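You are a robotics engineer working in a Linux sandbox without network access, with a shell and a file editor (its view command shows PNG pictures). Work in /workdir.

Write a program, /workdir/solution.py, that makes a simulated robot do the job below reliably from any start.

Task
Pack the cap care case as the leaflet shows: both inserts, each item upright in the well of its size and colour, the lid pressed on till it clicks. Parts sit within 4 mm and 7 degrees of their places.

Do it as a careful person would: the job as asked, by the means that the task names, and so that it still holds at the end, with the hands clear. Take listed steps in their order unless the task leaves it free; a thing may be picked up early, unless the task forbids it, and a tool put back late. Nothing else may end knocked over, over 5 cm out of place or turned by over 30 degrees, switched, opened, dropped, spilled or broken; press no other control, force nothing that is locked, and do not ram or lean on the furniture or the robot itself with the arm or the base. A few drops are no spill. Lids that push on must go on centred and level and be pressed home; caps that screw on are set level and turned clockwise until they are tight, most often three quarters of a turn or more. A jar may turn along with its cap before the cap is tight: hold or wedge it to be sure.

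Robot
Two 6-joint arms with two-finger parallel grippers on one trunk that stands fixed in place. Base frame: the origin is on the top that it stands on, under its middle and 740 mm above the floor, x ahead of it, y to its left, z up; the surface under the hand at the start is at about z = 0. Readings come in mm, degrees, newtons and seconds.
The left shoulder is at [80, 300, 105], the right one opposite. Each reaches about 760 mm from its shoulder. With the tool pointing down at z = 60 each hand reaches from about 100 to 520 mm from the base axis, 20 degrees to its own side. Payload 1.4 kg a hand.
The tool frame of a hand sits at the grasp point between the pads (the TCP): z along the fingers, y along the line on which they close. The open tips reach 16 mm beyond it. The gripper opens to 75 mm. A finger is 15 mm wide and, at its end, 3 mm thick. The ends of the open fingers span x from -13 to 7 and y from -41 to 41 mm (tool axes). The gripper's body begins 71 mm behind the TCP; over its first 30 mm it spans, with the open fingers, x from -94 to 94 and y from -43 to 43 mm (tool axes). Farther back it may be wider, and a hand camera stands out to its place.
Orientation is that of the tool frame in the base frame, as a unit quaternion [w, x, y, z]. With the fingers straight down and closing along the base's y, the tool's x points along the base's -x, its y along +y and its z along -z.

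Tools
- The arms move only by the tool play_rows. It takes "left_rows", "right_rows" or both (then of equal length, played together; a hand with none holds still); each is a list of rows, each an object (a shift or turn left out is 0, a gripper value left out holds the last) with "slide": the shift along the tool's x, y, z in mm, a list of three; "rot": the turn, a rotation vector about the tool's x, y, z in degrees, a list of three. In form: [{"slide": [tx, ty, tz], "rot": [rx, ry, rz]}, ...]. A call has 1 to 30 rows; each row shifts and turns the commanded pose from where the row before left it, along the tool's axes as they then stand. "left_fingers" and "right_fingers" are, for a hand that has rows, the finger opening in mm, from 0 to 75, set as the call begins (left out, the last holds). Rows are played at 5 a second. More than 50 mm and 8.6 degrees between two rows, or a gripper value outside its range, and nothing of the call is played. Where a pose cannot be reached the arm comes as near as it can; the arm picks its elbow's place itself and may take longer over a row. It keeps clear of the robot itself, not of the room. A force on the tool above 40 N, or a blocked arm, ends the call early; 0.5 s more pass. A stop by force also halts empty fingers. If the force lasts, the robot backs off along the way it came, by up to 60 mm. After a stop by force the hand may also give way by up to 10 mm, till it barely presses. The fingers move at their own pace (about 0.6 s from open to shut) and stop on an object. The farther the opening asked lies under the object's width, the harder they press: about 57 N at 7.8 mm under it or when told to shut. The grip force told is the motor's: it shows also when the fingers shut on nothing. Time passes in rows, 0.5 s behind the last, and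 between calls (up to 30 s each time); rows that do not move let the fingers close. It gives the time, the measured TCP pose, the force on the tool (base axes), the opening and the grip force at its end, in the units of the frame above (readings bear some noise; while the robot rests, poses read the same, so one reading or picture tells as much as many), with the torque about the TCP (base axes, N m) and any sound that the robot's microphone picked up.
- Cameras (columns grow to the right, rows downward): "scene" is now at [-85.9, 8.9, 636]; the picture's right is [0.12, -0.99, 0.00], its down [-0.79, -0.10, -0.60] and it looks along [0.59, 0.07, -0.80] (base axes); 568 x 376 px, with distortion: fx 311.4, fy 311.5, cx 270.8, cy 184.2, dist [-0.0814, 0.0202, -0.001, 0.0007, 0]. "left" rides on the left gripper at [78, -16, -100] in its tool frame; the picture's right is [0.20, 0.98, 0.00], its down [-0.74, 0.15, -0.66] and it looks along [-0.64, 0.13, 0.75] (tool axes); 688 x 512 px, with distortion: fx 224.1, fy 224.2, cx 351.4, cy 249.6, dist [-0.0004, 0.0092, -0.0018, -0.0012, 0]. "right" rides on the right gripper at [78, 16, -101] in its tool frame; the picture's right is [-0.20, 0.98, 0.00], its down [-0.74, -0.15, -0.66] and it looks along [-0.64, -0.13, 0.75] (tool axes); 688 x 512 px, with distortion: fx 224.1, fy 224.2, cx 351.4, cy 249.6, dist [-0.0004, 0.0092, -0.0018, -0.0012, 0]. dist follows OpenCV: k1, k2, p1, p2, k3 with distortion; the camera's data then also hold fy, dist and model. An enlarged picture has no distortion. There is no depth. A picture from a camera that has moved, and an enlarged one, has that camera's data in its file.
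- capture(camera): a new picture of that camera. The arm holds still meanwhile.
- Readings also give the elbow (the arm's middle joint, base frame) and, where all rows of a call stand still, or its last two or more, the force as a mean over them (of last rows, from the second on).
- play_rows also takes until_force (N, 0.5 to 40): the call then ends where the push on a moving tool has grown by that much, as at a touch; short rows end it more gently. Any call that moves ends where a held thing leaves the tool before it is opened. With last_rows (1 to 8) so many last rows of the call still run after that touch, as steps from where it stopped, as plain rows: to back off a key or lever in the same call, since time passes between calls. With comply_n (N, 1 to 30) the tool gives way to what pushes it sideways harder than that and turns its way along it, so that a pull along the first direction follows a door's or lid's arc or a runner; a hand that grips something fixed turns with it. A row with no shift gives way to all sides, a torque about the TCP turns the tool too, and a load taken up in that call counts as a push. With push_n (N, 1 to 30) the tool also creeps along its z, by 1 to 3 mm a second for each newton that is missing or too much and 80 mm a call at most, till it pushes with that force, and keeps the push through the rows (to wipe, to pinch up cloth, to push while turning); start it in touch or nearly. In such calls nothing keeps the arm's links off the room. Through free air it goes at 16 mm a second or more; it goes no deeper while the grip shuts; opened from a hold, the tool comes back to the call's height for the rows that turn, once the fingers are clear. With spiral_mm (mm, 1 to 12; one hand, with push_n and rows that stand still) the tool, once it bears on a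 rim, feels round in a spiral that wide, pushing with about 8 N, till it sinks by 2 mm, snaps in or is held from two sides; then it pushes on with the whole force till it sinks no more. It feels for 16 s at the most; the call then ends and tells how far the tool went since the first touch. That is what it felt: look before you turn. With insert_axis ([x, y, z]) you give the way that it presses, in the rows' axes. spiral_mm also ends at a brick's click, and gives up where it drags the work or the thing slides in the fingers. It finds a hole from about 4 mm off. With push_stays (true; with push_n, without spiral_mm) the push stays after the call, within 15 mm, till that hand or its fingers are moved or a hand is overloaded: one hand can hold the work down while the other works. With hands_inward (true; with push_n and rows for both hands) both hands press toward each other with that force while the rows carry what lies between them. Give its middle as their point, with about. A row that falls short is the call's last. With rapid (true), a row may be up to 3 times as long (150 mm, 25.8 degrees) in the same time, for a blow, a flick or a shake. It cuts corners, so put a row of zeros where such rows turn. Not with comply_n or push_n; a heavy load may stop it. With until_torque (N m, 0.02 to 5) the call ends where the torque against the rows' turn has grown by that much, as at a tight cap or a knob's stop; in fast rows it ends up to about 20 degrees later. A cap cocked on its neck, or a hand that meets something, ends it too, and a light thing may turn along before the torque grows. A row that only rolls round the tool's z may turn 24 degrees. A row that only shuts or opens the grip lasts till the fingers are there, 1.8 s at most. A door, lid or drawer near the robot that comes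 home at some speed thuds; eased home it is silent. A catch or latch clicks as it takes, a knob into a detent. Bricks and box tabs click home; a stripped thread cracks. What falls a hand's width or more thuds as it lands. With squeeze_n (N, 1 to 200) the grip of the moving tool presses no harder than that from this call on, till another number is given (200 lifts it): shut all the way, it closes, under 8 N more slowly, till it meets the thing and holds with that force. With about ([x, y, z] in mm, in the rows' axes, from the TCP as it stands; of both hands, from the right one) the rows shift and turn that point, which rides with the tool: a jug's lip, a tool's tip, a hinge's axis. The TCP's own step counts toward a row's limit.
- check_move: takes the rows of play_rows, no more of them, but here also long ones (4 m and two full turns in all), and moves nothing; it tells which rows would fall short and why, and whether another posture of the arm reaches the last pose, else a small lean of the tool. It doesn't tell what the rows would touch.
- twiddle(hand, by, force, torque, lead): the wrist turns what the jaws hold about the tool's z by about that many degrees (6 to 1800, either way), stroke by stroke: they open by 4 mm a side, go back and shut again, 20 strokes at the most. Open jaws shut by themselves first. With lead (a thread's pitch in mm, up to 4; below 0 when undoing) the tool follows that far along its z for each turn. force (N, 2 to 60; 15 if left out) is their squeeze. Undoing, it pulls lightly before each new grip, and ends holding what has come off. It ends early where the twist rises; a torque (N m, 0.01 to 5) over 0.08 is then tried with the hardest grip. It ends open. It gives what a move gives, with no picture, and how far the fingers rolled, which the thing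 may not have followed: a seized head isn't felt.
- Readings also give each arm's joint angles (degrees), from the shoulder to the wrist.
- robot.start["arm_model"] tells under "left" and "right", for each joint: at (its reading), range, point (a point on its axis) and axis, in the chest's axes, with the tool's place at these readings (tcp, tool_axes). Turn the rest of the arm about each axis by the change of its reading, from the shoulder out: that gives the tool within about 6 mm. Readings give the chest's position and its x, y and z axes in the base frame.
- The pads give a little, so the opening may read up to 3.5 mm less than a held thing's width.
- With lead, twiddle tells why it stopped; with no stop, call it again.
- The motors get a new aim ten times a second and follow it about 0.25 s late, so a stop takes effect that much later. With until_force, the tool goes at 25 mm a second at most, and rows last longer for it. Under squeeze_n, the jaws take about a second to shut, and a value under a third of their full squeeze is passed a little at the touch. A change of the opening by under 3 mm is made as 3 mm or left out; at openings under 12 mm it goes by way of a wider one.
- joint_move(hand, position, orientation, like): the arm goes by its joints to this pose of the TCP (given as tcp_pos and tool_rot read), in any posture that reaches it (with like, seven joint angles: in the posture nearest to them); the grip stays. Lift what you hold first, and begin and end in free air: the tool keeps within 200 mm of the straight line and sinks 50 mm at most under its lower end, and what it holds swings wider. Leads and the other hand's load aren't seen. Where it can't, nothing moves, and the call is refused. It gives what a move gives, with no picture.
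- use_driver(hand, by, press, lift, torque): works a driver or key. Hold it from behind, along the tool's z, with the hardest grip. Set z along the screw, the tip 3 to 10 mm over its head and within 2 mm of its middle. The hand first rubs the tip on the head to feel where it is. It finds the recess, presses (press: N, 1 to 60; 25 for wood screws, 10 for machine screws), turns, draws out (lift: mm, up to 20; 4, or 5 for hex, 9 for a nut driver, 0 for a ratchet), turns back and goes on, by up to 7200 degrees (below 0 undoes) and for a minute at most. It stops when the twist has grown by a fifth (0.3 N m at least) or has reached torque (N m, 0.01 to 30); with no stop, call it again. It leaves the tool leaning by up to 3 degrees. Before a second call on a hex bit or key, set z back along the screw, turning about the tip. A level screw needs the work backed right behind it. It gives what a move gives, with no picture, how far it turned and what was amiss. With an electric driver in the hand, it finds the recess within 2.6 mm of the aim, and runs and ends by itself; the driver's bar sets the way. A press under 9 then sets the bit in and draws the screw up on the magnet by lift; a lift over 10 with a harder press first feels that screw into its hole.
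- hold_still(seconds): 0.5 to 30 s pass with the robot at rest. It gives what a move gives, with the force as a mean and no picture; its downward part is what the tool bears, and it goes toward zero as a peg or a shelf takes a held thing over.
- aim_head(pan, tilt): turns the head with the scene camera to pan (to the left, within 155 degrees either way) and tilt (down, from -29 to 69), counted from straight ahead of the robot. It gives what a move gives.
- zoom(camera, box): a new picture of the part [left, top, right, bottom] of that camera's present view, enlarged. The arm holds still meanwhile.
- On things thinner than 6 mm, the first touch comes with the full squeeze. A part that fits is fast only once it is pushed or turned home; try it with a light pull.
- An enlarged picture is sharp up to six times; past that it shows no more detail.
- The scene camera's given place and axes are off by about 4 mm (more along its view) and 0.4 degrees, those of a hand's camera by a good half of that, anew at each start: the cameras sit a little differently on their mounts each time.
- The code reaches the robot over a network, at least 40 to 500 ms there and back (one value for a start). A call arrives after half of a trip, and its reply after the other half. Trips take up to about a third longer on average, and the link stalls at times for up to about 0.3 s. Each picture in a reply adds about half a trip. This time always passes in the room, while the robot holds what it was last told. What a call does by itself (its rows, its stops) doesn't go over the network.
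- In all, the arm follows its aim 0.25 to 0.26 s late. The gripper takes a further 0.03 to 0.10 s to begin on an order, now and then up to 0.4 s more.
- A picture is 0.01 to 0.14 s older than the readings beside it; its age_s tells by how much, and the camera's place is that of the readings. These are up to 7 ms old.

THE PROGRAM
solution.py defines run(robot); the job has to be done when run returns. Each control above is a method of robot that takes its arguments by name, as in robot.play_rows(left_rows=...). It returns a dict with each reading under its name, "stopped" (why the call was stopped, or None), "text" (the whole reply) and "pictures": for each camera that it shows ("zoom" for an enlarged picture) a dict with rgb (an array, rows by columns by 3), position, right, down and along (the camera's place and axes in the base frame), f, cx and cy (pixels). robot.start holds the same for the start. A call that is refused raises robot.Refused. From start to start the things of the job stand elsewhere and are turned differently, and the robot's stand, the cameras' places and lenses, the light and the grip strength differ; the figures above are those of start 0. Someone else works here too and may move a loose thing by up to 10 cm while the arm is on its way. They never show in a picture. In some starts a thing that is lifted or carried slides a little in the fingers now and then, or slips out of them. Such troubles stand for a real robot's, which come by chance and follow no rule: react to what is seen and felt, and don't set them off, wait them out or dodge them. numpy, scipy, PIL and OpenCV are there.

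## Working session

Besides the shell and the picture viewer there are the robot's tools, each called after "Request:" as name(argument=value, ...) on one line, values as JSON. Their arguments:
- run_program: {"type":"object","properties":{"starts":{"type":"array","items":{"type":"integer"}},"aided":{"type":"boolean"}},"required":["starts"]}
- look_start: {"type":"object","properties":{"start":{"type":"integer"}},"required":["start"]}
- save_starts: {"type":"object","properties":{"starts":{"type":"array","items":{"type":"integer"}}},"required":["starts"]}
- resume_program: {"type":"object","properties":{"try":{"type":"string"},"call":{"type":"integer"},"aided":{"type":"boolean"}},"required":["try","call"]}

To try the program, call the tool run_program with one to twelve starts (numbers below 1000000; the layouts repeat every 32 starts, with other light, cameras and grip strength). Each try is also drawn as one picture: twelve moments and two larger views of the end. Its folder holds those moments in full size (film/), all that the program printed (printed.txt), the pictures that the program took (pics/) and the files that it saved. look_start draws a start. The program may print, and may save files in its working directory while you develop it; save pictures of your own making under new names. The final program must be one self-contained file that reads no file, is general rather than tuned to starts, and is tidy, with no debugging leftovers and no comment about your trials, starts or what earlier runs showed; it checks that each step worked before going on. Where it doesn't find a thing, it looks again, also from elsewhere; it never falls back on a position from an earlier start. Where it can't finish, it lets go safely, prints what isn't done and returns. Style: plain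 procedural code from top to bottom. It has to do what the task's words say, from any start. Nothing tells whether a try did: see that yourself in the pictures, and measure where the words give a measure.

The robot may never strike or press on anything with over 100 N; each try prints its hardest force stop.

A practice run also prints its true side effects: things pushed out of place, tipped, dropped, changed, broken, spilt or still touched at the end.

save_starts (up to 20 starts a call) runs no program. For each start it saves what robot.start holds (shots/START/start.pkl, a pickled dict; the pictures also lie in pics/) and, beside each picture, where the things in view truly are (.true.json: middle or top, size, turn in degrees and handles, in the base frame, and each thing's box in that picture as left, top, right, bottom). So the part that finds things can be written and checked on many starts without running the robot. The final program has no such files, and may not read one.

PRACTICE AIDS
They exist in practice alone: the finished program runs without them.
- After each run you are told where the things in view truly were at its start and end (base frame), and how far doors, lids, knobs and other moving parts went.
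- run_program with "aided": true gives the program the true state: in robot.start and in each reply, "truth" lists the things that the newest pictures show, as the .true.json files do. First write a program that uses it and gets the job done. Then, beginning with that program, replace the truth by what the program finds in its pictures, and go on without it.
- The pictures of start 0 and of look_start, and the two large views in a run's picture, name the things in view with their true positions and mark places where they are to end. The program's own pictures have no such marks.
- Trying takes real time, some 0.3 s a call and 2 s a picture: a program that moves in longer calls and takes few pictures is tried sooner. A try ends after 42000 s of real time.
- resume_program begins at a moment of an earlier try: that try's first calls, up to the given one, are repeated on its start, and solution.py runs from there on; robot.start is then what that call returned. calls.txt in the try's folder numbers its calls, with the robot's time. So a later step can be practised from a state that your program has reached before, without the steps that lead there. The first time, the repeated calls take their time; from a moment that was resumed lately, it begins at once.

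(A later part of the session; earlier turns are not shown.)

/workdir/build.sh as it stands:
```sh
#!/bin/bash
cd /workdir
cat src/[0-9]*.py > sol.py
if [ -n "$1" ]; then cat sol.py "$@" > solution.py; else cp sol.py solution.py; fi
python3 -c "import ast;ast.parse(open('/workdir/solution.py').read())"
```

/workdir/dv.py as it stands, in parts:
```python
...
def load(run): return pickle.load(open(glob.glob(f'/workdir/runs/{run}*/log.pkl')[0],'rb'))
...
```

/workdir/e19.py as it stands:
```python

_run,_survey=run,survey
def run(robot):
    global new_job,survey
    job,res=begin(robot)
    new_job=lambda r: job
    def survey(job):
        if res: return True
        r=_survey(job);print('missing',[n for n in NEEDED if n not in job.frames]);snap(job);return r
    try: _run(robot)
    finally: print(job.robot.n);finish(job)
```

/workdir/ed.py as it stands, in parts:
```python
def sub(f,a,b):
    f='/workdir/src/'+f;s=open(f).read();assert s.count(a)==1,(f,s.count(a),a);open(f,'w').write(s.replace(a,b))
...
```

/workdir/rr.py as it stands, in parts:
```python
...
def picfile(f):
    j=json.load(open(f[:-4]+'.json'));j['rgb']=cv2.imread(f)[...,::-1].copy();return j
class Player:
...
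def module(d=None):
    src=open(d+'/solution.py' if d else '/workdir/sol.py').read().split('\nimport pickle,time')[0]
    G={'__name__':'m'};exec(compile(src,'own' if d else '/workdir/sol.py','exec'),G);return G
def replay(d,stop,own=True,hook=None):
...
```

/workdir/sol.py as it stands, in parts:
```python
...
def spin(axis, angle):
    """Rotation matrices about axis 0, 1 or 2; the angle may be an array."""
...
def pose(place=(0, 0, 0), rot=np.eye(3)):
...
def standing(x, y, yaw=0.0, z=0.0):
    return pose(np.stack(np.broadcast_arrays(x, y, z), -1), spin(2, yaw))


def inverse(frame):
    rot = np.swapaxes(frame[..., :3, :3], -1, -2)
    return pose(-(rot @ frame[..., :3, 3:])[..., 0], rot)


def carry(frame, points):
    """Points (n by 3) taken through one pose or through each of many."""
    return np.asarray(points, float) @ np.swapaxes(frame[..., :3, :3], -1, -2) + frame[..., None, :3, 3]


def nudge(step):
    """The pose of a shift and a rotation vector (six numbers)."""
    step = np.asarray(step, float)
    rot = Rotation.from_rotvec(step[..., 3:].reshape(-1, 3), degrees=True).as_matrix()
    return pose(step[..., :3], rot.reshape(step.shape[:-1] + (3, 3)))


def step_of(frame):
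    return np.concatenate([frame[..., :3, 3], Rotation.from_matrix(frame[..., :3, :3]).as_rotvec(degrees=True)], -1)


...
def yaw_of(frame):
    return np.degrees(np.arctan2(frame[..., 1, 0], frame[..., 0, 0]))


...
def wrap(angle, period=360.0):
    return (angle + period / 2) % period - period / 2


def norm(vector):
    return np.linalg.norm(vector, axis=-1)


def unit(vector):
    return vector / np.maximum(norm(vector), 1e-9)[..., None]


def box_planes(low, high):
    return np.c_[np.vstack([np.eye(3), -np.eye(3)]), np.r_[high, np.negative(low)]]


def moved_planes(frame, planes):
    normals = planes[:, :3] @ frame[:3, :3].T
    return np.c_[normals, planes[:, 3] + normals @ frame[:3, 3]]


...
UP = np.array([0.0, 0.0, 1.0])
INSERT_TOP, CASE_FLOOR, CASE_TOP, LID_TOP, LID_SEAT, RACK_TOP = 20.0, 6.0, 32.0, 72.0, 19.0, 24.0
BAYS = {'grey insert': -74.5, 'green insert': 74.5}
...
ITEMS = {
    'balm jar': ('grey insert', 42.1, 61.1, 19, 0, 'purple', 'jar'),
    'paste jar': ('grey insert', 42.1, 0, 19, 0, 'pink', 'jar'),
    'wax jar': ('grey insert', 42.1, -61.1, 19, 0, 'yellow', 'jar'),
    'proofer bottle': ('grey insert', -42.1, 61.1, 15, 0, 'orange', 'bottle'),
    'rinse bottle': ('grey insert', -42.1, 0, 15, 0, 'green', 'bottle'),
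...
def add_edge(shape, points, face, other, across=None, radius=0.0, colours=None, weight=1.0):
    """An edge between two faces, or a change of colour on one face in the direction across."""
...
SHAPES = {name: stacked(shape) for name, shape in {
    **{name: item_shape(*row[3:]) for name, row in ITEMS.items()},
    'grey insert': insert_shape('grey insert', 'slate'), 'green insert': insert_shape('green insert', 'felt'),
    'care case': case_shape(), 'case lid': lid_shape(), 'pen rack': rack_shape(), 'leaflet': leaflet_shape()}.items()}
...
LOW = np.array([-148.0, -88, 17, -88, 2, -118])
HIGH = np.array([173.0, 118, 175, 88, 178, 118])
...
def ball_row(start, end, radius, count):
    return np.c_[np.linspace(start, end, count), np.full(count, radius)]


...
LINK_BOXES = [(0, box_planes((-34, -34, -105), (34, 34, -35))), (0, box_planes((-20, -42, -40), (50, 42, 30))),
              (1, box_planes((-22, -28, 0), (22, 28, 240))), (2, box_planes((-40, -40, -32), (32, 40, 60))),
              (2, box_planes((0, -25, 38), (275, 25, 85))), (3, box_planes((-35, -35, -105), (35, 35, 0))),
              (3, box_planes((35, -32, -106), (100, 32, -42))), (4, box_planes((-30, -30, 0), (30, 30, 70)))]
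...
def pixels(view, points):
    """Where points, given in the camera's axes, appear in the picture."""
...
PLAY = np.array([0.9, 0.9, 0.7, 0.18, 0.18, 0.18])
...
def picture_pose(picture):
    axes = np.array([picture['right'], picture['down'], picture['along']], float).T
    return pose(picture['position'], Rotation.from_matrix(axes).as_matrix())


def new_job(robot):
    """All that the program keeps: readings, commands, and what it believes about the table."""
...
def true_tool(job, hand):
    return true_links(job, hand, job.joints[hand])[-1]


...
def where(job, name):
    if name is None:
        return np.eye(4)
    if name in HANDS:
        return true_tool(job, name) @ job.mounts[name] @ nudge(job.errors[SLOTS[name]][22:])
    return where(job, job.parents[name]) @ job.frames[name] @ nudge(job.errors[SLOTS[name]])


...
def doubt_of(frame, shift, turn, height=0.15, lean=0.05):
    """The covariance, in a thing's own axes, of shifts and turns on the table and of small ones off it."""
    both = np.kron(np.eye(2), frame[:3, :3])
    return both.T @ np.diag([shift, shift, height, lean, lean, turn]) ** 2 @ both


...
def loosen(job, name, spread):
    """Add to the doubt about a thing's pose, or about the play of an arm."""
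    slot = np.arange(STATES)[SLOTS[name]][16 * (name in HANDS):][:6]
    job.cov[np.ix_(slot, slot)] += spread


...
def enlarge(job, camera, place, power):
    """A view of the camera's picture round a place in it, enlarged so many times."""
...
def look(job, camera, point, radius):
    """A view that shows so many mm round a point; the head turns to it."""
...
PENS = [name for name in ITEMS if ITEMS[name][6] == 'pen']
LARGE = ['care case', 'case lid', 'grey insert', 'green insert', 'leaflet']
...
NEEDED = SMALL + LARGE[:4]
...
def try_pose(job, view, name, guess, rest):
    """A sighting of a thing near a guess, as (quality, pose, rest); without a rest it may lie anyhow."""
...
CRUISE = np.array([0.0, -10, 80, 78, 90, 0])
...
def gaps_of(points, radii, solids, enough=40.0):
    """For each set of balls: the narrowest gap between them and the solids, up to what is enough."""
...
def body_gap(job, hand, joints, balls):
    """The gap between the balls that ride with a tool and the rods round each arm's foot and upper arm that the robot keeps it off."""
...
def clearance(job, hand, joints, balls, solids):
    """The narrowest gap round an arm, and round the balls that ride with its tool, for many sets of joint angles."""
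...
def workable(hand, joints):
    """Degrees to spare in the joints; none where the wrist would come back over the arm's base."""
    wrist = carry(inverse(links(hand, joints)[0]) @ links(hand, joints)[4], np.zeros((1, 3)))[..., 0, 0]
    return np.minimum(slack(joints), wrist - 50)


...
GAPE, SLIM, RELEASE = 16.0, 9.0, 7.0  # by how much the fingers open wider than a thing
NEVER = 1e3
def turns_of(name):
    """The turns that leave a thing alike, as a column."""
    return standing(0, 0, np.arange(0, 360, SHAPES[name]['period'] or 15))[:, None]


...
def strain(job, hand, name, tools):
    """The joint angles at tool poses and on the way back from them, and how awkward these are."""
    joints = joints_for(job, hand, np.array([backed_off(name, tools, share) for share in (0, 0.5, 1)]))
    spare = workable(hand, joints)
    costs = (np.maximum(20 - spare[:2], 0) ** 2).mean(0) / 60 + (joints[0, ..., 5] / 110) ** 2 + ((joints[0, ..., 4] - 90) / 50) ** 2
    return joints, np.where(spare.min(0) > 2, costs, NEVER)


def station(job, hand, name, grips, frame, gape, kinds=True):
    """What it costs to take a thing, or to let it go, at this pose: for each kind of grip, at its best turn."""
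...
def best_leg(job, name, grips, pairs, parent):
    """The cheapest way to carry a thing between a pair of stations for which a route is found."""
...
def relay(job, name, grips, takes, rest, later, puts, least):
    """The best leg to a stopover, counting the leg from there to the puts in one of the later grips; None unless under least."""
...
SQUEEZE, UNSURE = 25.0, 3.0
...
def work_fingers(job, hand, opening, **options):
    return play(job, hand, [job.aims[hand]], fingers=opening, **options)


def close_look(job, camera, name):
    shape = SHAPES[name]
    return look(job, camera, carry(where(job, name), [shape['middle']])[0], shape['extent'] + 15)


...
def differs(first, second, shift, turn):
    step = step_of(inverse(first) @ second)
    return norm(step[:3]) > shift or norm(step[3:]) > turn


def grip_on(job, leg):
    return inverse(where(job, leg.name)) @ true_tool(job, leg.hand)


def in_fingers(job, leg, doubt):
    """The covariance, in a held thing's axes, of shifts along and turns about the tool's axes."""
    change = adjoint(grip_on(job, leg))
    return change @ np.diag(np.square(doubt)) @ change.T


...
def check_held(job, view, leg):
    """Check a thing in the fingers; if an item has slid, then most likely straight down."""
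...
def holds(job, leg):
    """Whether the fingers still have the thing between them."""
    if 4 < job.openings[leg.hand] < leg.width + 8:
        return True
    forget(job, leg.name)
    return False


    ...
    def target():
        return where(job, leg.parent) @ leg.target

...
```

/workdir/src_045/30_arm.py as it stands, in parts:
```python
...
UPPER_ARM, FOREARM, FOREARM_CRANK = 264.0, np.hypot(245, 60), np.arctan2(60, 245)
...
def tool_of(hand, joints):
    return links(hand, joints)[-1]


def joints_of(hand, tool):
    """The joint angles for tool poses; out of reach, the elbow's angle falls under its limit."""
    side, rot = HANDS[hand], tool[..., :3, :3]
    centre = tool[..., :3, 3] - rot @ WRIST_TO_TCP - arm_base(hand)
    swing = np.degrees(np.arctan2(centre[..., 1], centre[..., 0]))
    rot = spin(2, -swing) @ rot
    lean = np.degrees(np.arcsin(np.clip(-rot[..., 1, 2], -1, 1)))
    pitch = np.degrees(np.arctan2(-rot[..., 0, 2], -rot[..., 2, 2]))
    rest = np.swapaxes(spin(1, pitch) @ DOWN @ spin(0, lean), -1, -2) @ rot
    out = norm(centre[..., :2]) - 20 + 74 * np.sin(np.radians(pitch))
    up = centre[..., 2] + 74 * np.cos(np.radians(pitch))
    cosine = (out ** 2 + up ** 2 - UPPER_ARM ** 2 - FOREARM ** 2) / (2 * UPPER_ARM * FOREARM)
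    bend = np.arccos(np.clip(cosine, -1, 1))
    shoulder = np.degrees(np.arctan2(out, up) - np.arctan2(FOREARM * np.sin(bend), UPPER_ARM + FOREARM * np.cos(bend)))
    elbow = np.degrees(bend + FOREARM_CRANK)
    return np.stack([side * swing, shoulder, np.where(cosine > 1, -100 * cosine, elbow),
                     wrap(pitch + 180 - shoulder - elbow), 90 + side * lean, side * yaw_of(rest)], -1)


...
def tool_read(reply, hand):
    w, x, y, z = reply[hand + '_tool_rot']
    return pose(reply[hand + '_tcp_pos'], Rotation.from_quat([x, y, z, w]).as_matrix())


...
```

```bash
cd /workdir && cat > t.py <<'EOF'
from ed import *
sub('30_arm.py','''    cosine = (out ** 2 + up ** 2 - UPPER_ARM ** 2 - FOREARM ** 2) / (2 * UPPER_ARM * FOREARM)
    bend = np.arccos(np.clip(cosine, -1, 1))
''','''    bend = np.arccos(np.clip((out ** 2 + up ** 2 - UPPER_ARM ** 2 - FOREARM ** 2) / (2 * UPPER_ARM * FOREARM), -1, 1))
''')
sub('30_arm.py','''    return np.stack([side * swing, shoulder, np.where(cosine > 1, -100 * cosine, elbow),
                     wrap(pitch + 180 - shoulder - elbow), 90 + side * lean, side * yaw_of(rest)], -1)''','''    wrist = wrap(pitch + 180 - shoulder - elbow)
    return np.stack([side * swing, shoulder, elbow, wrist, 90 + side * lean, side * yaw_of(rest)], -1)''')
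sub('30_arm.py',"out of reach, the elbow's angle falls under its limit.","out of reach, the arm is straight, with the elbow past its limit.")
EOF
python3 t.py; ./build.sh spy.py e19.py; cat > t.py <<'EOF'
from rr import *
S=SimpleNamespace(**module())
rows=[]
for d in sorted(glob.glob('runs/039_*')+glob.glob('runs/04[0-6]_*')):
    if not os.path.exists(d+'/log.pkl'): continue
    log=pickle.load(open(d+'/log.pkl','rb'))
    for n,(k,kw,r) in enumerate(log):
        if k!='play_rows': continue
        for h in S.HANDS:
            if h+'_rows' in kw:
                q=np.delete(r[h+'_joint angles'],2);T=S.tool_read(r,h);j=S.joints_of(h,T)
                rows.append((d[5:],n,h,q,j,S.norm(S.tool_of(h,j)[:3,3]-T[:3,3]),S.norm(S.tool_of(h,q)[:3,3]-T[:3,3])))
Q=np.array([r[3] for r in rows]);J=np.array([r[4] for r in rows]);e=np.abs(Q-J).max(1)
print(len(rows),'min',Q.min(0),'max',Q.max(0),'fk err pct',np.percentile([r[6] for r in rows],[50,90,99,100]))
for lo,hi in((0,25),(25,30),(30,40),(40,60),(60,180)):
    m=(Q[:,2]>=lo)&(Q[:,2]<hi);print(lo,hi,m.sum(),(J-Q)[m].mean(0),e[m].max())
for i in np.argsort(-e)[:8]: print(rows[i])
EOF
python3 t.py | cut -c1-220
```

```text
12534 min [-105.9  -52.3   17.   -44.7   42.2 -113.5] max [146.7  66.  165.4  88.3 140.5  99.6] fk err pct [0.4 0.6 0.8 1.1]
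0 25 10 [-0.  -0.1  0.2 -0.1 -0.1 -0. ] 0.9844831929074189
25 30 23 [ 0.  0. -0.  0.  0.  0.] 0.7728566119093685
30 40 233 [-0.  0. -0.  0. -0.  0.] 0.7148613152708982
40 60 1462 [-0.  0. -0.  0.  0.  0.] 0.707905488027663
60 180 10806 [ 0. -0. -0.  0.  0. -0.] 0.575816620339026
('042_start124', 62, 'right', array([ 58.5,  61.2,  23.4,  62.3,  71.7, -25. ]), array([ 58.5,  60.7,  24.4,  61.7,  71.6, -25. ]), np.float64(1.1718571004216928e-13), np.float64(0.6000612044728104))
('041_start104', 575, 'left', array([ 54.1,  54.2,  26.8,  66.7,  70.6, -30.6]), array([ 54.1,  53.8,  27.6,  66.2,  70.7, -30.5]), np.float64(6.961868572213853e-14), np.float64(0.3049895941111912))
('041_start111', 493, 'left', array([ 54.6,  55.5,  18.7,  66.4,  69.7, -28.2]), array([ 54.5,  55.1,  19.4,  66. ,  69.6, -28.2]), np.float64(2.842170943040401e-14), np.float64(0.834293290810425))
('039_start100', 447, 'right', array([58.2, 50.2, 32.1, 80.4, 87.1, -0.6]), array([58.1, 50.6, 31.4, 80.8, 87.1, -0.6]), np.float64(1.9742350317315248e-13), np.float64(0.4543074277728423))
('041_start104', 533, 'left', array([ 54.3,  55.5,  24.9,  68.7,  71.3, -30.7]), array([ 54.3,  55.9,  24.2,  69.2,  71.3, -30.6]), np.float64(1.7053025658242404e-13), np.float64(0.5729936748468217))
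('039_start101', 89, 'right', array([-15.7,  54.5,  40.5,  58.4,  84.9, -14.5]), array([-15.7,  54.2,  41.2,  57.9,  85. , -14.5]), np.float64(9.664426065637204e-14), np.float64(0.41514460070483356))
('039_start94', 448, 'left', array([ 65. ,  60.2,  29.1,  59.6,  72.6, -22.3]), array([ 65. ,  60.6,  28.4,  60. ,  72.6, -22.3]), np.float64(1.803155319699033e-13), np.float64(0.42443463275681426))
('041_start111', 507, 'left', array([ 55. ,  50.4,  35. ,  56.4,  70.2, -27.2]), array([ 55. ,  50.1,  35.6,  56. ,  70.3, -27.1]), np.float64(8.987733679556355e-14), np.float64(0.7478086413858992))
```

```bash
cd /workdir && cat > t.py <<'EOF'
from rr import *
d='/workdir/runs/046_start136'
S=SimpleNamespace(**module(d));N=SimpleNamespace(**module())
p=Player(d,0,0);job=S.new_job(p)
for n in (536,538,540,544):
    pic=picfile(p.files[n]);T=S.picture_pose(pic)@S.inverse(job.mounts['left'])
    R=S.tool_read(p.log[n-1][2],'left')
    print(n,pic['position'],pic['right'],S.step_of(S.inverse(R)@T),S.joints_of('left',T),N.joints_of('left',T),N.norm(N.tool_of('left',N.joints_of('left',T))[:3,3]-T[:3,3]))
EOF
python3 t.py | cut -c1-260; grep -n "cosine" src/*.py
```

```text
536 [492.1, 364.8, 138.5] [0.9056, 0.4237, -0.0201] [-0.7  0.2  0.4 -0.2 -0.   0. ] [ -1.   37.6  61.2  65.4  56.6 -72.5] [ -1.   37.6  61.2  65.4  56.6 -72.5] 1.5106345774618504e-13
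538 [331.6, -30.4, 237.6] [0.9928, 0.1185, 0.0186] [-1.1  0.5  0.9 -0.1  0.2  0.1] [ 54.3  37.2  40.4  60.1  70.5 -33.4] [ 54.3  37.2  40.4  60.1  70.5 -33.4] 1.530555893832145e-13
540 [343.6, -53.9, 179.2] [0.9847, 0.161, -0.0669] [-0.4 -0.2  1.9  0.   0.3  0.1] [  54.5   59.3 -100.1   73.5   71.5  -31.1] [ 54.5  59.3  13.8  73.5  71.5 -31.1] 0.1509520937655603
544 [324.0, -17.9, 188.5] [0.9869, 0.1351, -0.0884] [-0.7  0.7  1.5 -0.2  0.1  0.1] [ 54.5  43.4  42.1  67.2  71.7 -33.6] [ 54.5  43.4  42.1  67.2  71.7 -33.6] 1.530555893832145e-13
src/40_vision.py:3:GRAZING = 0.12  # a face seen flatter than this cosine mirrors what lies behind it
```

```bash
cd /workdir; awk 'length>120 {print substr(FILENAME,5,2)":"FNR":"$0}' src/*.py
```

```text
20:202:    add_edge(shape, points + 0.45 * normals + CASE_TOP * UP, taper, taper, normals, colours=('steel', 'navy'), weight=0.7)
20:246:    add_edge(shape, carry(board, points + [46.3, -101, 0]), face, face, normals @ board[:3, :3].T, colours=('print', 'paper'))
30:50:    return np.minimum(joints - np.maximum(LOW, [-148, -88, 24, -88, 12, -118]), np.minimum(HIGH, [173, 118, 175, 88, 168, 118]) - joints).min(-1)
30:97:              np.vstack([ball_row((0, 0, -35), (0, 0, -74), 42, 2), ball_row((45, 0, -74), (75, 0, -74), 37, 2)]), np.zeros((0, 4))]
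40:157:    """The pose that matches best in a narrowing random search; root spans the steps that are in doubt, by so many pixels."""
40:169:    """Draw a pose onto the picture's edges, which are sought within ever fewer pixels; the outline may swell a little."""
40:190:    spans = [np.linalg.det(marks['normals'].T @ (marks['normals'] * (marks['weight'] * part)[:, None])) for part in (met, 1)]
40:199:    """Fit a thing's pose in the camera's axes, from a guess whose steps have the covariance spread; the best of some rounds.
45:7:ARM_DOUBT = np.r_[1.5, 2, 2, 2.5, 2.5, 2.5, 0.15, 0.15, 0.5, 0.5, 4, 4, 3, 0.3, 0.3, 0.5, PLAY, 1.5, 1.5, 2, 0.2, 0.2, 0.2]
45:164:    return [moved_planes(frames[link], box) for link, box in LINK_BOXES] + [moved_planes(frames[-1], part) for part in parts]
45:250:    """The factors, pixel by pixel, that bring the table's wood to its standard colour; the last ones where none shows."""
50:52:    blob = cv2.GaussianBlur(like, (0, 0), 0.45 * size / step) - 0.7 * cv2.GaussianBlur(like, (0, 0), 1.6 * max(a, b) / step)
50:56:    yaws = np.arange(-12, 13, 4) if name == 'leaflet' else np.arange(0, shape['period'] or 1, np.clip(500 / max(a, b), 6, 20))
50:71:    sides = [(spin(1, 90), shape['a'])] * (name in ITEMS) + [(spin(0, 90), shape['b'])] * (name in ITEMS and shape['b'] > 0)
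50:96:    return [option for option in found if option[3] is not None][:20] + [option for option in found if option[3] is None][:10]
50:122:        found += [try_pose(job, view, name, frame @ standing(0, 0, turn), rest) for turn in (0, 180)[:1 + (name in BAYS)]]
50:154:        score[bare] += np.clip(np.minimum(warmth - 0.39, 0.17 - np.abs(tones[:, 0] - tones[:, 1] - 0.38 * warmth)) / 0.08, -1, 1)
50:170:    job.walls = [box_planes((back, -1500, -50), (1500, 1500, 1000)), box_planes((-500, -1500, -50), (1500, right, 1000)),
50:175:    """A view's vote on whether the case's label is at the side taken for its front; the better it shows a side, the louder."""
55:49:    """The gap between the balls that ride with a tool and the rods round each arm's foot and upper arm that the robot keeps it off."""
55:65:    return np.min([gaps_of(points, radii, solids), (points[..., 2] - radii).min(-1), body_gap(job, hand, joints, balls)], 0)
55:78:    points.append([(x, y, 0 if name in BAYS else top - 2) for x in np.arange(12 - a, a, 12) for y in np.arange(12 - b, b, 12)][::1 if name in BAYS else 5])
55:84:    """The hand and a thing that it holds with the tool posed so in the thing's axes; a leaning grip may creep straight."""
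55:86:    straight = pose(grip[:3, 3]) @ nudge(np.r_[0, 0, 0, lean * unit(np.cross(UP, grip[:3, 1]))]) @ pose(rot=grip[:3, :3])
55:107:        bent = (workable(hand, joints) > min(2, workable(hand, ends).min() - 1)) & (joints[:, 2] > min(42, ends[:, 2].min() - 1))
55:119:            nodes.append(toward + random.normal(size=(count, 6)) * [14, 14, 16, 22, 14, 25] * random.uniform(0.1, 1.2, (count, 1)))
55:121:        between[:, 1:5] += (CRUISE + random.normal(size=(count, 6)) * 14 - between)[:, 1:5] * random.uniform(0.3, 1.2, (count, 1))
65:18:    The tool tilts about the line on which the fingers close. On a handle it may also lean across that line, to reach farther.
65:36:        tips = pose([0, 0, level + 3.5 + (width / 2 + 6.5) * abs(np.sin(np.radians(lean)))], spin(2, yaw) @ spin(0, lean))
65:44:    """Like grips_of, for a thing on its side: steep ones, with the fingertips past its middle and short of the table."""
65:62:    Where the wrist can't bend for that, the thing hangs aslant. A leaning grip is drawn farther up and in, so that it may swing.
65:77:    return pose(share * (58 if 'bottle' in name else 40 if name in ITEMS else 33) * unit(UP - across * across[..., 2:])) @ tool
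65:91:    costs = (np.maximum(20 - spare[:2], 0) ** 2).mean(0) / 60 + (joints[0, ..., 5] / 110) ** 2 + ((joints[0, ..., 4] - 90) / 50) ** 2
65:110:                costs[pick] += NEVER * (clearance(job, hand, joints[stage, pick], balls, solids + itself * (stage < 3)) < 1)
65:132:    options = [(grips.costs[kind] + take.costs[kind] + put.costs[kind], kind, take, put) for take, put in pairs for kind in range(len(grips.costs))]
65:146:                                   rise=put.rise, parent=parent, target=target, cost=cost, start=take.at[kind], end=put.at[kind])
65:167:    bays = [standing(x, 0, turn, CASE_FLOOR) for insert, x in BAYS.items() for turn in (0, 180) if name in BAYS and insert not in job.packed]
65:179:            costs = strain(job, end.hand, name, frames[near, None, None] @ grips.poses[::1 + len(grips.poses) // 12, kinds])[1].min(1)
65:185:    """The best leg to a stopover, counting the leg from there to the puts in one of the later grips; None unless under least."""
65:195:        hope[(norm(frames[:, :3, 3] - frame[:3, 3]) < 45) & (norm(frames[:, :3, :3] - frame[:3, :3]).max(-1) < 0.35)] = NEVER
65:196:        onward = 20 / room[index] + min((station(job, put.hand, name, later, frame, GAPE, put.costs < NEVER).costs + put.costs + later.costs).min()
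65:199:            pairs = [(take, station(job, take.hand, name, grips, frame, RELEASE if parent else GAPE, take.costs < NEVER)) for take in takes]
65:217:        grips = SimpleNamespace(poses=turns_of(name) @ grip, widths=np.array([job.openings[holder] + 1]), costs=np.zeros(1))
65:218:        takes = [SimpleNamespace(hand=holder, rise=0, gape=0, costs=np.zeros(1), grips=[grip], at=[None], above=[job.joints[holder]])]
65:227:        best = best_leg(job, name, grips, [(take, station(job, take.hand, name, grips, place, RELEASE)) for take in takes], parent)
65:230:            best = relay(job, name, grips, takes, rests[0], usual, puts, best.cost - 1 - 10 * (name in PENS) if best else NEVER) or best
70:11:        views += [enlarge(job, 'scene', [lens['cx'], lens['cy'] + shift * lens['f']], 620 / lens['f']) for shift in (-0.22, 0.22)]
70:18:    """Find those of the named things whose place is not known; first the plain ones, as these may hide a part of the others."""
70:49:            views.append(look(job, 'scene', carry(where(job, name), [SHAPES[name]['middle']])[0], SHAPES[name]['extent']))
80:63:    return in_fingers(job, leg, [2.5, 0.3, 2.5, 0.4, 2.5, 0.3] if leg.name in ITEMS else [2.5, 1, 2.5, 2 + 12 * lean, 4, 2])
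80:125:    loose = [other for other in NEEDED if other in job.frames and not job.parents[other] and other not in (name, *job.parents.values())]
80:171:    if differs(tool, true_tool(job, hand), 8, 5) or not (work_fingers(job, hand, 0, squeeze_n=200 if name in LARGE else SQUEEZE) and holds(job, leg)):
80:180:    return holds(job, leg) and check_held(job, close_look(job, hand, name), leg) and not differs(leg.grip, grip_on(job, leg), 5, 6)
80:202:                view = look(job, camera, (target()[:3, 3] + where(job, name)[:3, 3]) / 2 + 25 * UP, shape['extent'] + 35)
90:32:    """Views in which to seek a thing: near its last place, all round, with each arm out of the way, and from the hands."""
90:86:                loosen(job, name, doubt_of(last, 8, 8, 4, 25 * (name in ITEMS)))  # the hand didn't see it so: it may lean
90:152:        print('Not done:', ', '.join([name for name in [*BAYS, *ITEMS] if name not in job.packed] + ['closing the lid']))
```

```bash
cd /workdir && cp sol.py sol_before_tidy.py && cat > t.py <<'EOF'
import glob
def line(prefix,n,new):
    edits.setdefault(glob.glob(f'src/{prefix}_*.py')[0],{})[n]=new.strip('\n')
edits={}
line(20,202,'''
    add_edge(shape, points + 0.45 * normals + CASE_TOP * UP, taper, taper, normals,
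             colours=('steel', 'navy'), weight=0.7)''')
line(20,246,'''
    add_edge(shape, carry(board, points + [46.3, -101, 0]), face, face, normals @ board[:3, :3].T,
             colours=('print', 'paper'))''')
line(30,50,'''
    low, high = np.maximum(LOW, [-148, -88, 24, -88, 12, -118]), np.minimum(HIGH, [173, 118, 175, 88, 168, 118])
    return np.minimum(joints - low, high - joints).min(-1)''')
line(30,97,'''
              np.vstack([ball_row((0, 0, -35), (0, 0, -74), 42, 2), ball_row((45, 0, -74), (75, 0, -74), 37, 2)]),
              np.zeros((0, 4))]''')
line(40,157,'''    """The best match in a narrowing random search; root spans the steps that are in doubt, by so many pixels."""''')
line(40,169,'''    """Draw a pose onto the picture's edges, sought within ever fewer pixels; the outline may swell a little."""''')
line(40,190,'''
    normals = marks['normals']
    spans = [np.linalg.det(normals.T @ (normals * (marks['weight'] * part)[:, None])) for part in (met, 1)]''')
line(40,199,'''    """Fit a thing's pose in the camera's axes, from a guess with the covariance spread; the best of some rounds.''')
line(45,7,'''
ARM_DOUBT = np.r_[1.5, 2, 2, 2.5, 2.5, 2.5, 0.15, 0.15, 0.5, 0.5, 4, 4, 3, 0.3, 0.3, 0.5,
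                  PLAY, 1.5, 1.5, 2, 0.2, 0.2, 0.2]''')
line(45,164,'''
    return ([moved_planes(frames[link], box) for link, box in LINK_BOXES]
            + [moved_planes(frames[-1], part) for part in parts])''')
line(45,250,'''    """The factors, pixel by pixel, that bring the table's wood to its standard colour; the last ones if none shows."""''')
line(50,52,'''
    blob = (cv2.GaussianBlur(like, (0, 0), 0.45 * size / step)
            - 0.7 * cv2.GaussianBlur(like, (0, 0), 1.6 * max(a, b) / step))''')
line(50,56,'''
    pitch = np.clip(500 / max(a, b), 6, 20)
    yaws = np.arange(-12, 13, 4) if name == 'leaflet' else np.arange(0, shape['period'] or 1, pitch)''')
line(50,71,'''    sides = [(spin(1, 90), shape['a']), (spin(0, 90), shape['b'])][:1 + bool(shape['b'])] if name in ITEMS else []''')
line(50,96,'''
    resting = [option for option in found if option[3] is not None]
    return resting[:20] + [option for option in found if option[3] is None][:10]''')
line(50,122,'''
        for turn in (0, 180) if name in BAYS else [0]:
            found.append(try_pose(job, view, name, frame @ standing(0, 0, turn), rest))''')
line(50,154,'''
        tint = np.abs(tones[:, 0] - tones[:, 1] - 0.38 * warmth)
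        score[bare] += np.clip(np.minimum(warmth - 0.39, 0.17 - tint) / 0.08, -1, 1)''')
line(50,170,'''
    job.walls = [box_planes((back, -1500, -50), (1500, 1500, 1000)),
                 box_planes((-500, -1500, -50), (1500, right, 1000)),''')
line(50,175,'''    """A view's vote on whether the case's label is at the side taken for its front; louder if that shows well."""''')
line(55,49,'''    """The gap between the balls that ride with a tool and the zones round each arm's foot and upper arm."""''')
line(55,65,'''
    over_table = (points[..., 2] - radii).min(-1)
    return np.min([gaps_of(points, radii, solids), over_table, body_gap(job, hand, joints, balls)], 0)''')
line(55,78,'''
    face = list(itertools.product(np.arange(12 - a, a, 12), np.arange(12 - b, b, 12), [0 if name in BAYS else top - 2]))
    points.append(face if name in BAYS else face[::5])''')
line(55,84,'''    """The hand and a thing that it holds with the tool posed so in the thing's axes; a leaning grip may creep."""''')
line(55,86,'''
    creep = nudge(np.r_[0, 0, 0, lean * unit(np.cross(UP, grip[:3, 1]))])
    straight = pose(grip[:3, 3]) @ creep @ pose(rot=grip[:3, :3])''')
line(55,107,'''
        bent = workable(hand, joints) > min(2, workable(hand, ends).min() - 1)
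        bent &= joints[:, 2] > min(42, ends[:, 2].min() - 1)''')
line(55,119,'''
            scatter = random.normal(size=(count, 6)) * [14, 14, 16, 22, 14, 25]
            nodes.append(toward + scatter * random.uniform(0.1, 1.2, (count, 1)))''')
line(55,121,'''
        upward = CRUISE + random.normal(size=(count, 6)) * 14 - between
        between[:, 1:5] += upward[:, 1:5] * random.uniform(0.3, 1.2, (count, 1))''')
line(65,18,'''    The tool tilts about the line on which the fingers close. On a handle it may also lean across it, to reach farther.''')
line(65,36,'''
        height = level + 3.5 + (width / 2 + 6.5) * abs(np.sin(np.radians(lean)))
        tips = pose(height * UP, spin(2, yaw) @ spin(0, lean))''')
line(65,44,'''    """Like grips_of, for a thing on its side: steep ones, with the fingertips past its middle and off the table."""''')
line(65,62,'''    Where the wrist can't bend for that, the thing hangs aslant. A leaning grip is drawn up and in, so it may swing.''')
line(65,77,'''
    length = 58 if 'bottle' in name else 40 if name in ITEMS else 33
    return pose(share * length * unit(UP - across * across[..., 2:])) @ tool''')
line(65,91,'''
    costs = (np.maximum(20 - spare[:2], 0) ** 2).mean(0) / 60
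    costs += (joints[0, ..., 5] / 110) ** 2 + ((joints[0, ..., 4] - 90) / 50) ** 2''')
line(65,110,'''
                gaps = clearance(job, hand, joints[stage, pick], balls, solids + itself * (stage < 3))
                costs[pick] += NEVER * (gaps < 1)''')
line(65,132,'''
    options = [(grips.costs[kind] + take.costs[kind] + put.costs[kind], kind, take, put)
               for take, put in pairs for kind in range(len(grips.costs))]''')
line(65,146,'''
                                   rise=put.rise, parent=parent, target=target, cost=cost,
                                   start=take.at[kind], end=put.at[kind])''')
line(65,167,'''
    bays = [standing(x, 0, turn, CASE_FLOOR) for insert, x in BAYS.items() for turn in (0, 180)
            if name in BAYS and insert not in job.packed]''')
line(65,179,'''
            tools = frames[near, None, None] @ grips.poses[::1 + len(grips.poses) // 12, kinds]
            costs = strain(job, end.hand, name, tools)[1].min(1)''')
line(65,185,'''    """The best leg to a stopover, counting the leg on to the puts in a later grip; None unless it costs under least."""''')
line(65,195,'''
        apart = frames - frame
        hope[(norm(apart[:, :3, 3]) < 45) & (norm(apart[:, :3, :3]).max(-1) < 0.35)] = NEVER''')
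line(65,196,'''
        again = [station(job, put.hand, name, later, frame, GAPE, put.costs < NEVER).costs + put.costs for put in puts]
        onward = 20 / room[index] + (np.array(again) + later.costs).min()''')
line(65,197,'DELETE')
line(65,199,'''
            gape = RELEASE if parent else GAPE
            pairs = [(take, station(job, take.hand, name, grips, frame, gape, take.costs < NEVER)) for take in takes]''')
line(65,217,'''
        grips = SimpleNamespace(poses=turns_of(name) @ grip, widths=np.array([job.openings[holder] + 1]),
                                costs=np.zeros(1))''')
line(65,218,'''
        takes = [SimpleNamespace(hand=holder, rise=0, gape=0, costs=np.zeros(1), grips=[grip],
                                 at=[None], above=[job.joints[holder]])]''')
line(65,227,'''
        pairs = [(take, station(job, take.hand, name, grips, place, RELEASE)) for take in takes]
        best = best_leg(job, name, grips, pairs, parent)''')
line(65,230,'''
            least = best.cost - 1 - 10 * (name in PENS) if best else NEVER
            best = relay(job, name, grips, takes, rests[0], usual, puts, least) or best''')
line(70,11,'''
        for shift in (-0.22, 0.22):
            views.append(enlarge(job, 'scene', [lens['cx'], lens['cy'] + shift * lens['f']], 620 / lens['f']))''')
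line(70,18,'''    """Find those of the named things whose place is not known; first the plain ones, which may hide the others."""''')
line(70,49,'''
            middle = carry(where(job, name), [SHAPES[name]['middle']])[0]
            views.append(look(job, 'scene', middle, SHAPES[name]['extent']))''')
line(80,63,'''
    doubt = [2.5, 0.3, 2.5, 0.4, 2.5, 0.3] if leg.name in ITEMS else [2.5, 1, 2.5, 2 + 12 * lean, 4, 2]
    return in_fingers(job, leg, doubt)''')
line(80,125,'''
    busy = {name, *job.parents.values()}
    loose = [other for other in NEEDED if other in job.frames and not job.parents[other] and other not in busy]''')
line(80,171,'''
    arrived, squeeze = not differs(tool, true_tool(job, hand), 8, 5), 200 if name in LARGE else SQUEEZE
    if not (arrived and work_fingers(job, hand, 0, squeeze_n=squeeze) and holds(job, leg)):''')
line(80,180,'''
    return (holds(job, leg) and check_held(job, close_look(job, hand, name), leg)
            and not differs(leg.grip, grip_on(job, leg), 5, 6))''')
line(80,202,'''
                between = (target()[:3, 3] + where(job, name)[:3, 3]) / 2 + 25 * UP
                view = look(job, camera, between, shape['extent'] + 35)''')
line(90,32,'''    """Views in which to seek a thing: near its last place, all round, with each arm aside, and from the hands."""''')
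line(90,86,'''                loosen(job, name, doubt_of(last, 8, 8, 4, 25 * (name in ITEMS)))  # the hand missed it: it may lean''')
line(90,152,'''
        unpacked = [name for name in [*BAYS, *ITEMS] if name not in job.packed]
        print('Not done:', ', '.join(unpacked + ['closing the lid']))''')
for f,e in edits.items():
    L=open(f).read().split('\n')
    for n,new in e.items():
        if new=='DELETE': print('deleting:',L[n-1])
        L[n-1]=new
    open(f,'w').write('\n'.join(l for l in L if l!='DELETE'))
EOF
python3 t.py; ./build.sh spy.py e19.py; awk 'length>120 {print substr(FILENAME,5,2)":"FNR":"$0}' src/*.py; diff sol_before_tidy.py sol.py | grep -c '^[<>]'; cat > t.py <<'EOF'
from rr import *
import ast
src=open('sol.py').read();tree=ast.parse(src)
names=[n.name for n in tree.body if isinstance(n,ast.FunctionDef)]+[t.id for n in tree.body if isinstance(n,ast.Assign) for x in n.targets for t in ast.walk(x) if isinstance(t,ast.Name)]
loads=[n.id for n in ast.walk(tree) if isinstance(n,ast.Name) and isinstance(n.ctx,ast.Load)]
print('unused globals',[n for n in names if n not in loads])
for f in tree.body:
    if isinstance(f,ast.FunctionDef):
        st={n.id for n in ast.walk(f) if isinstance(n,ast.Name) and isinstance(n.ctx,ast.Store)}|{a.arg for a in f.args.args}
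        ld={n.id for n in ast.walk(f) if isinstance(n,ast.Name) and isinstance(n.ctx,ast.Load)}
        if st-ld-{'_'}: print(f.name,st-ld-{'_'})
print([c for c in re.findall(r"'(\w+)': \(\d",src) if src.count("'"+c+"'")<2])
job,G,views=replay('046_start135',62,own=False);print(job.robot.n)
job,G,views=replay('042_start124',200,own=False);print(job.robot.n)
EOF
OMP_NUM_THREADS=1 python3 t.py
```

```text
deleting:                                         for put in puts)
157
unused globals []
[]
62
200
```

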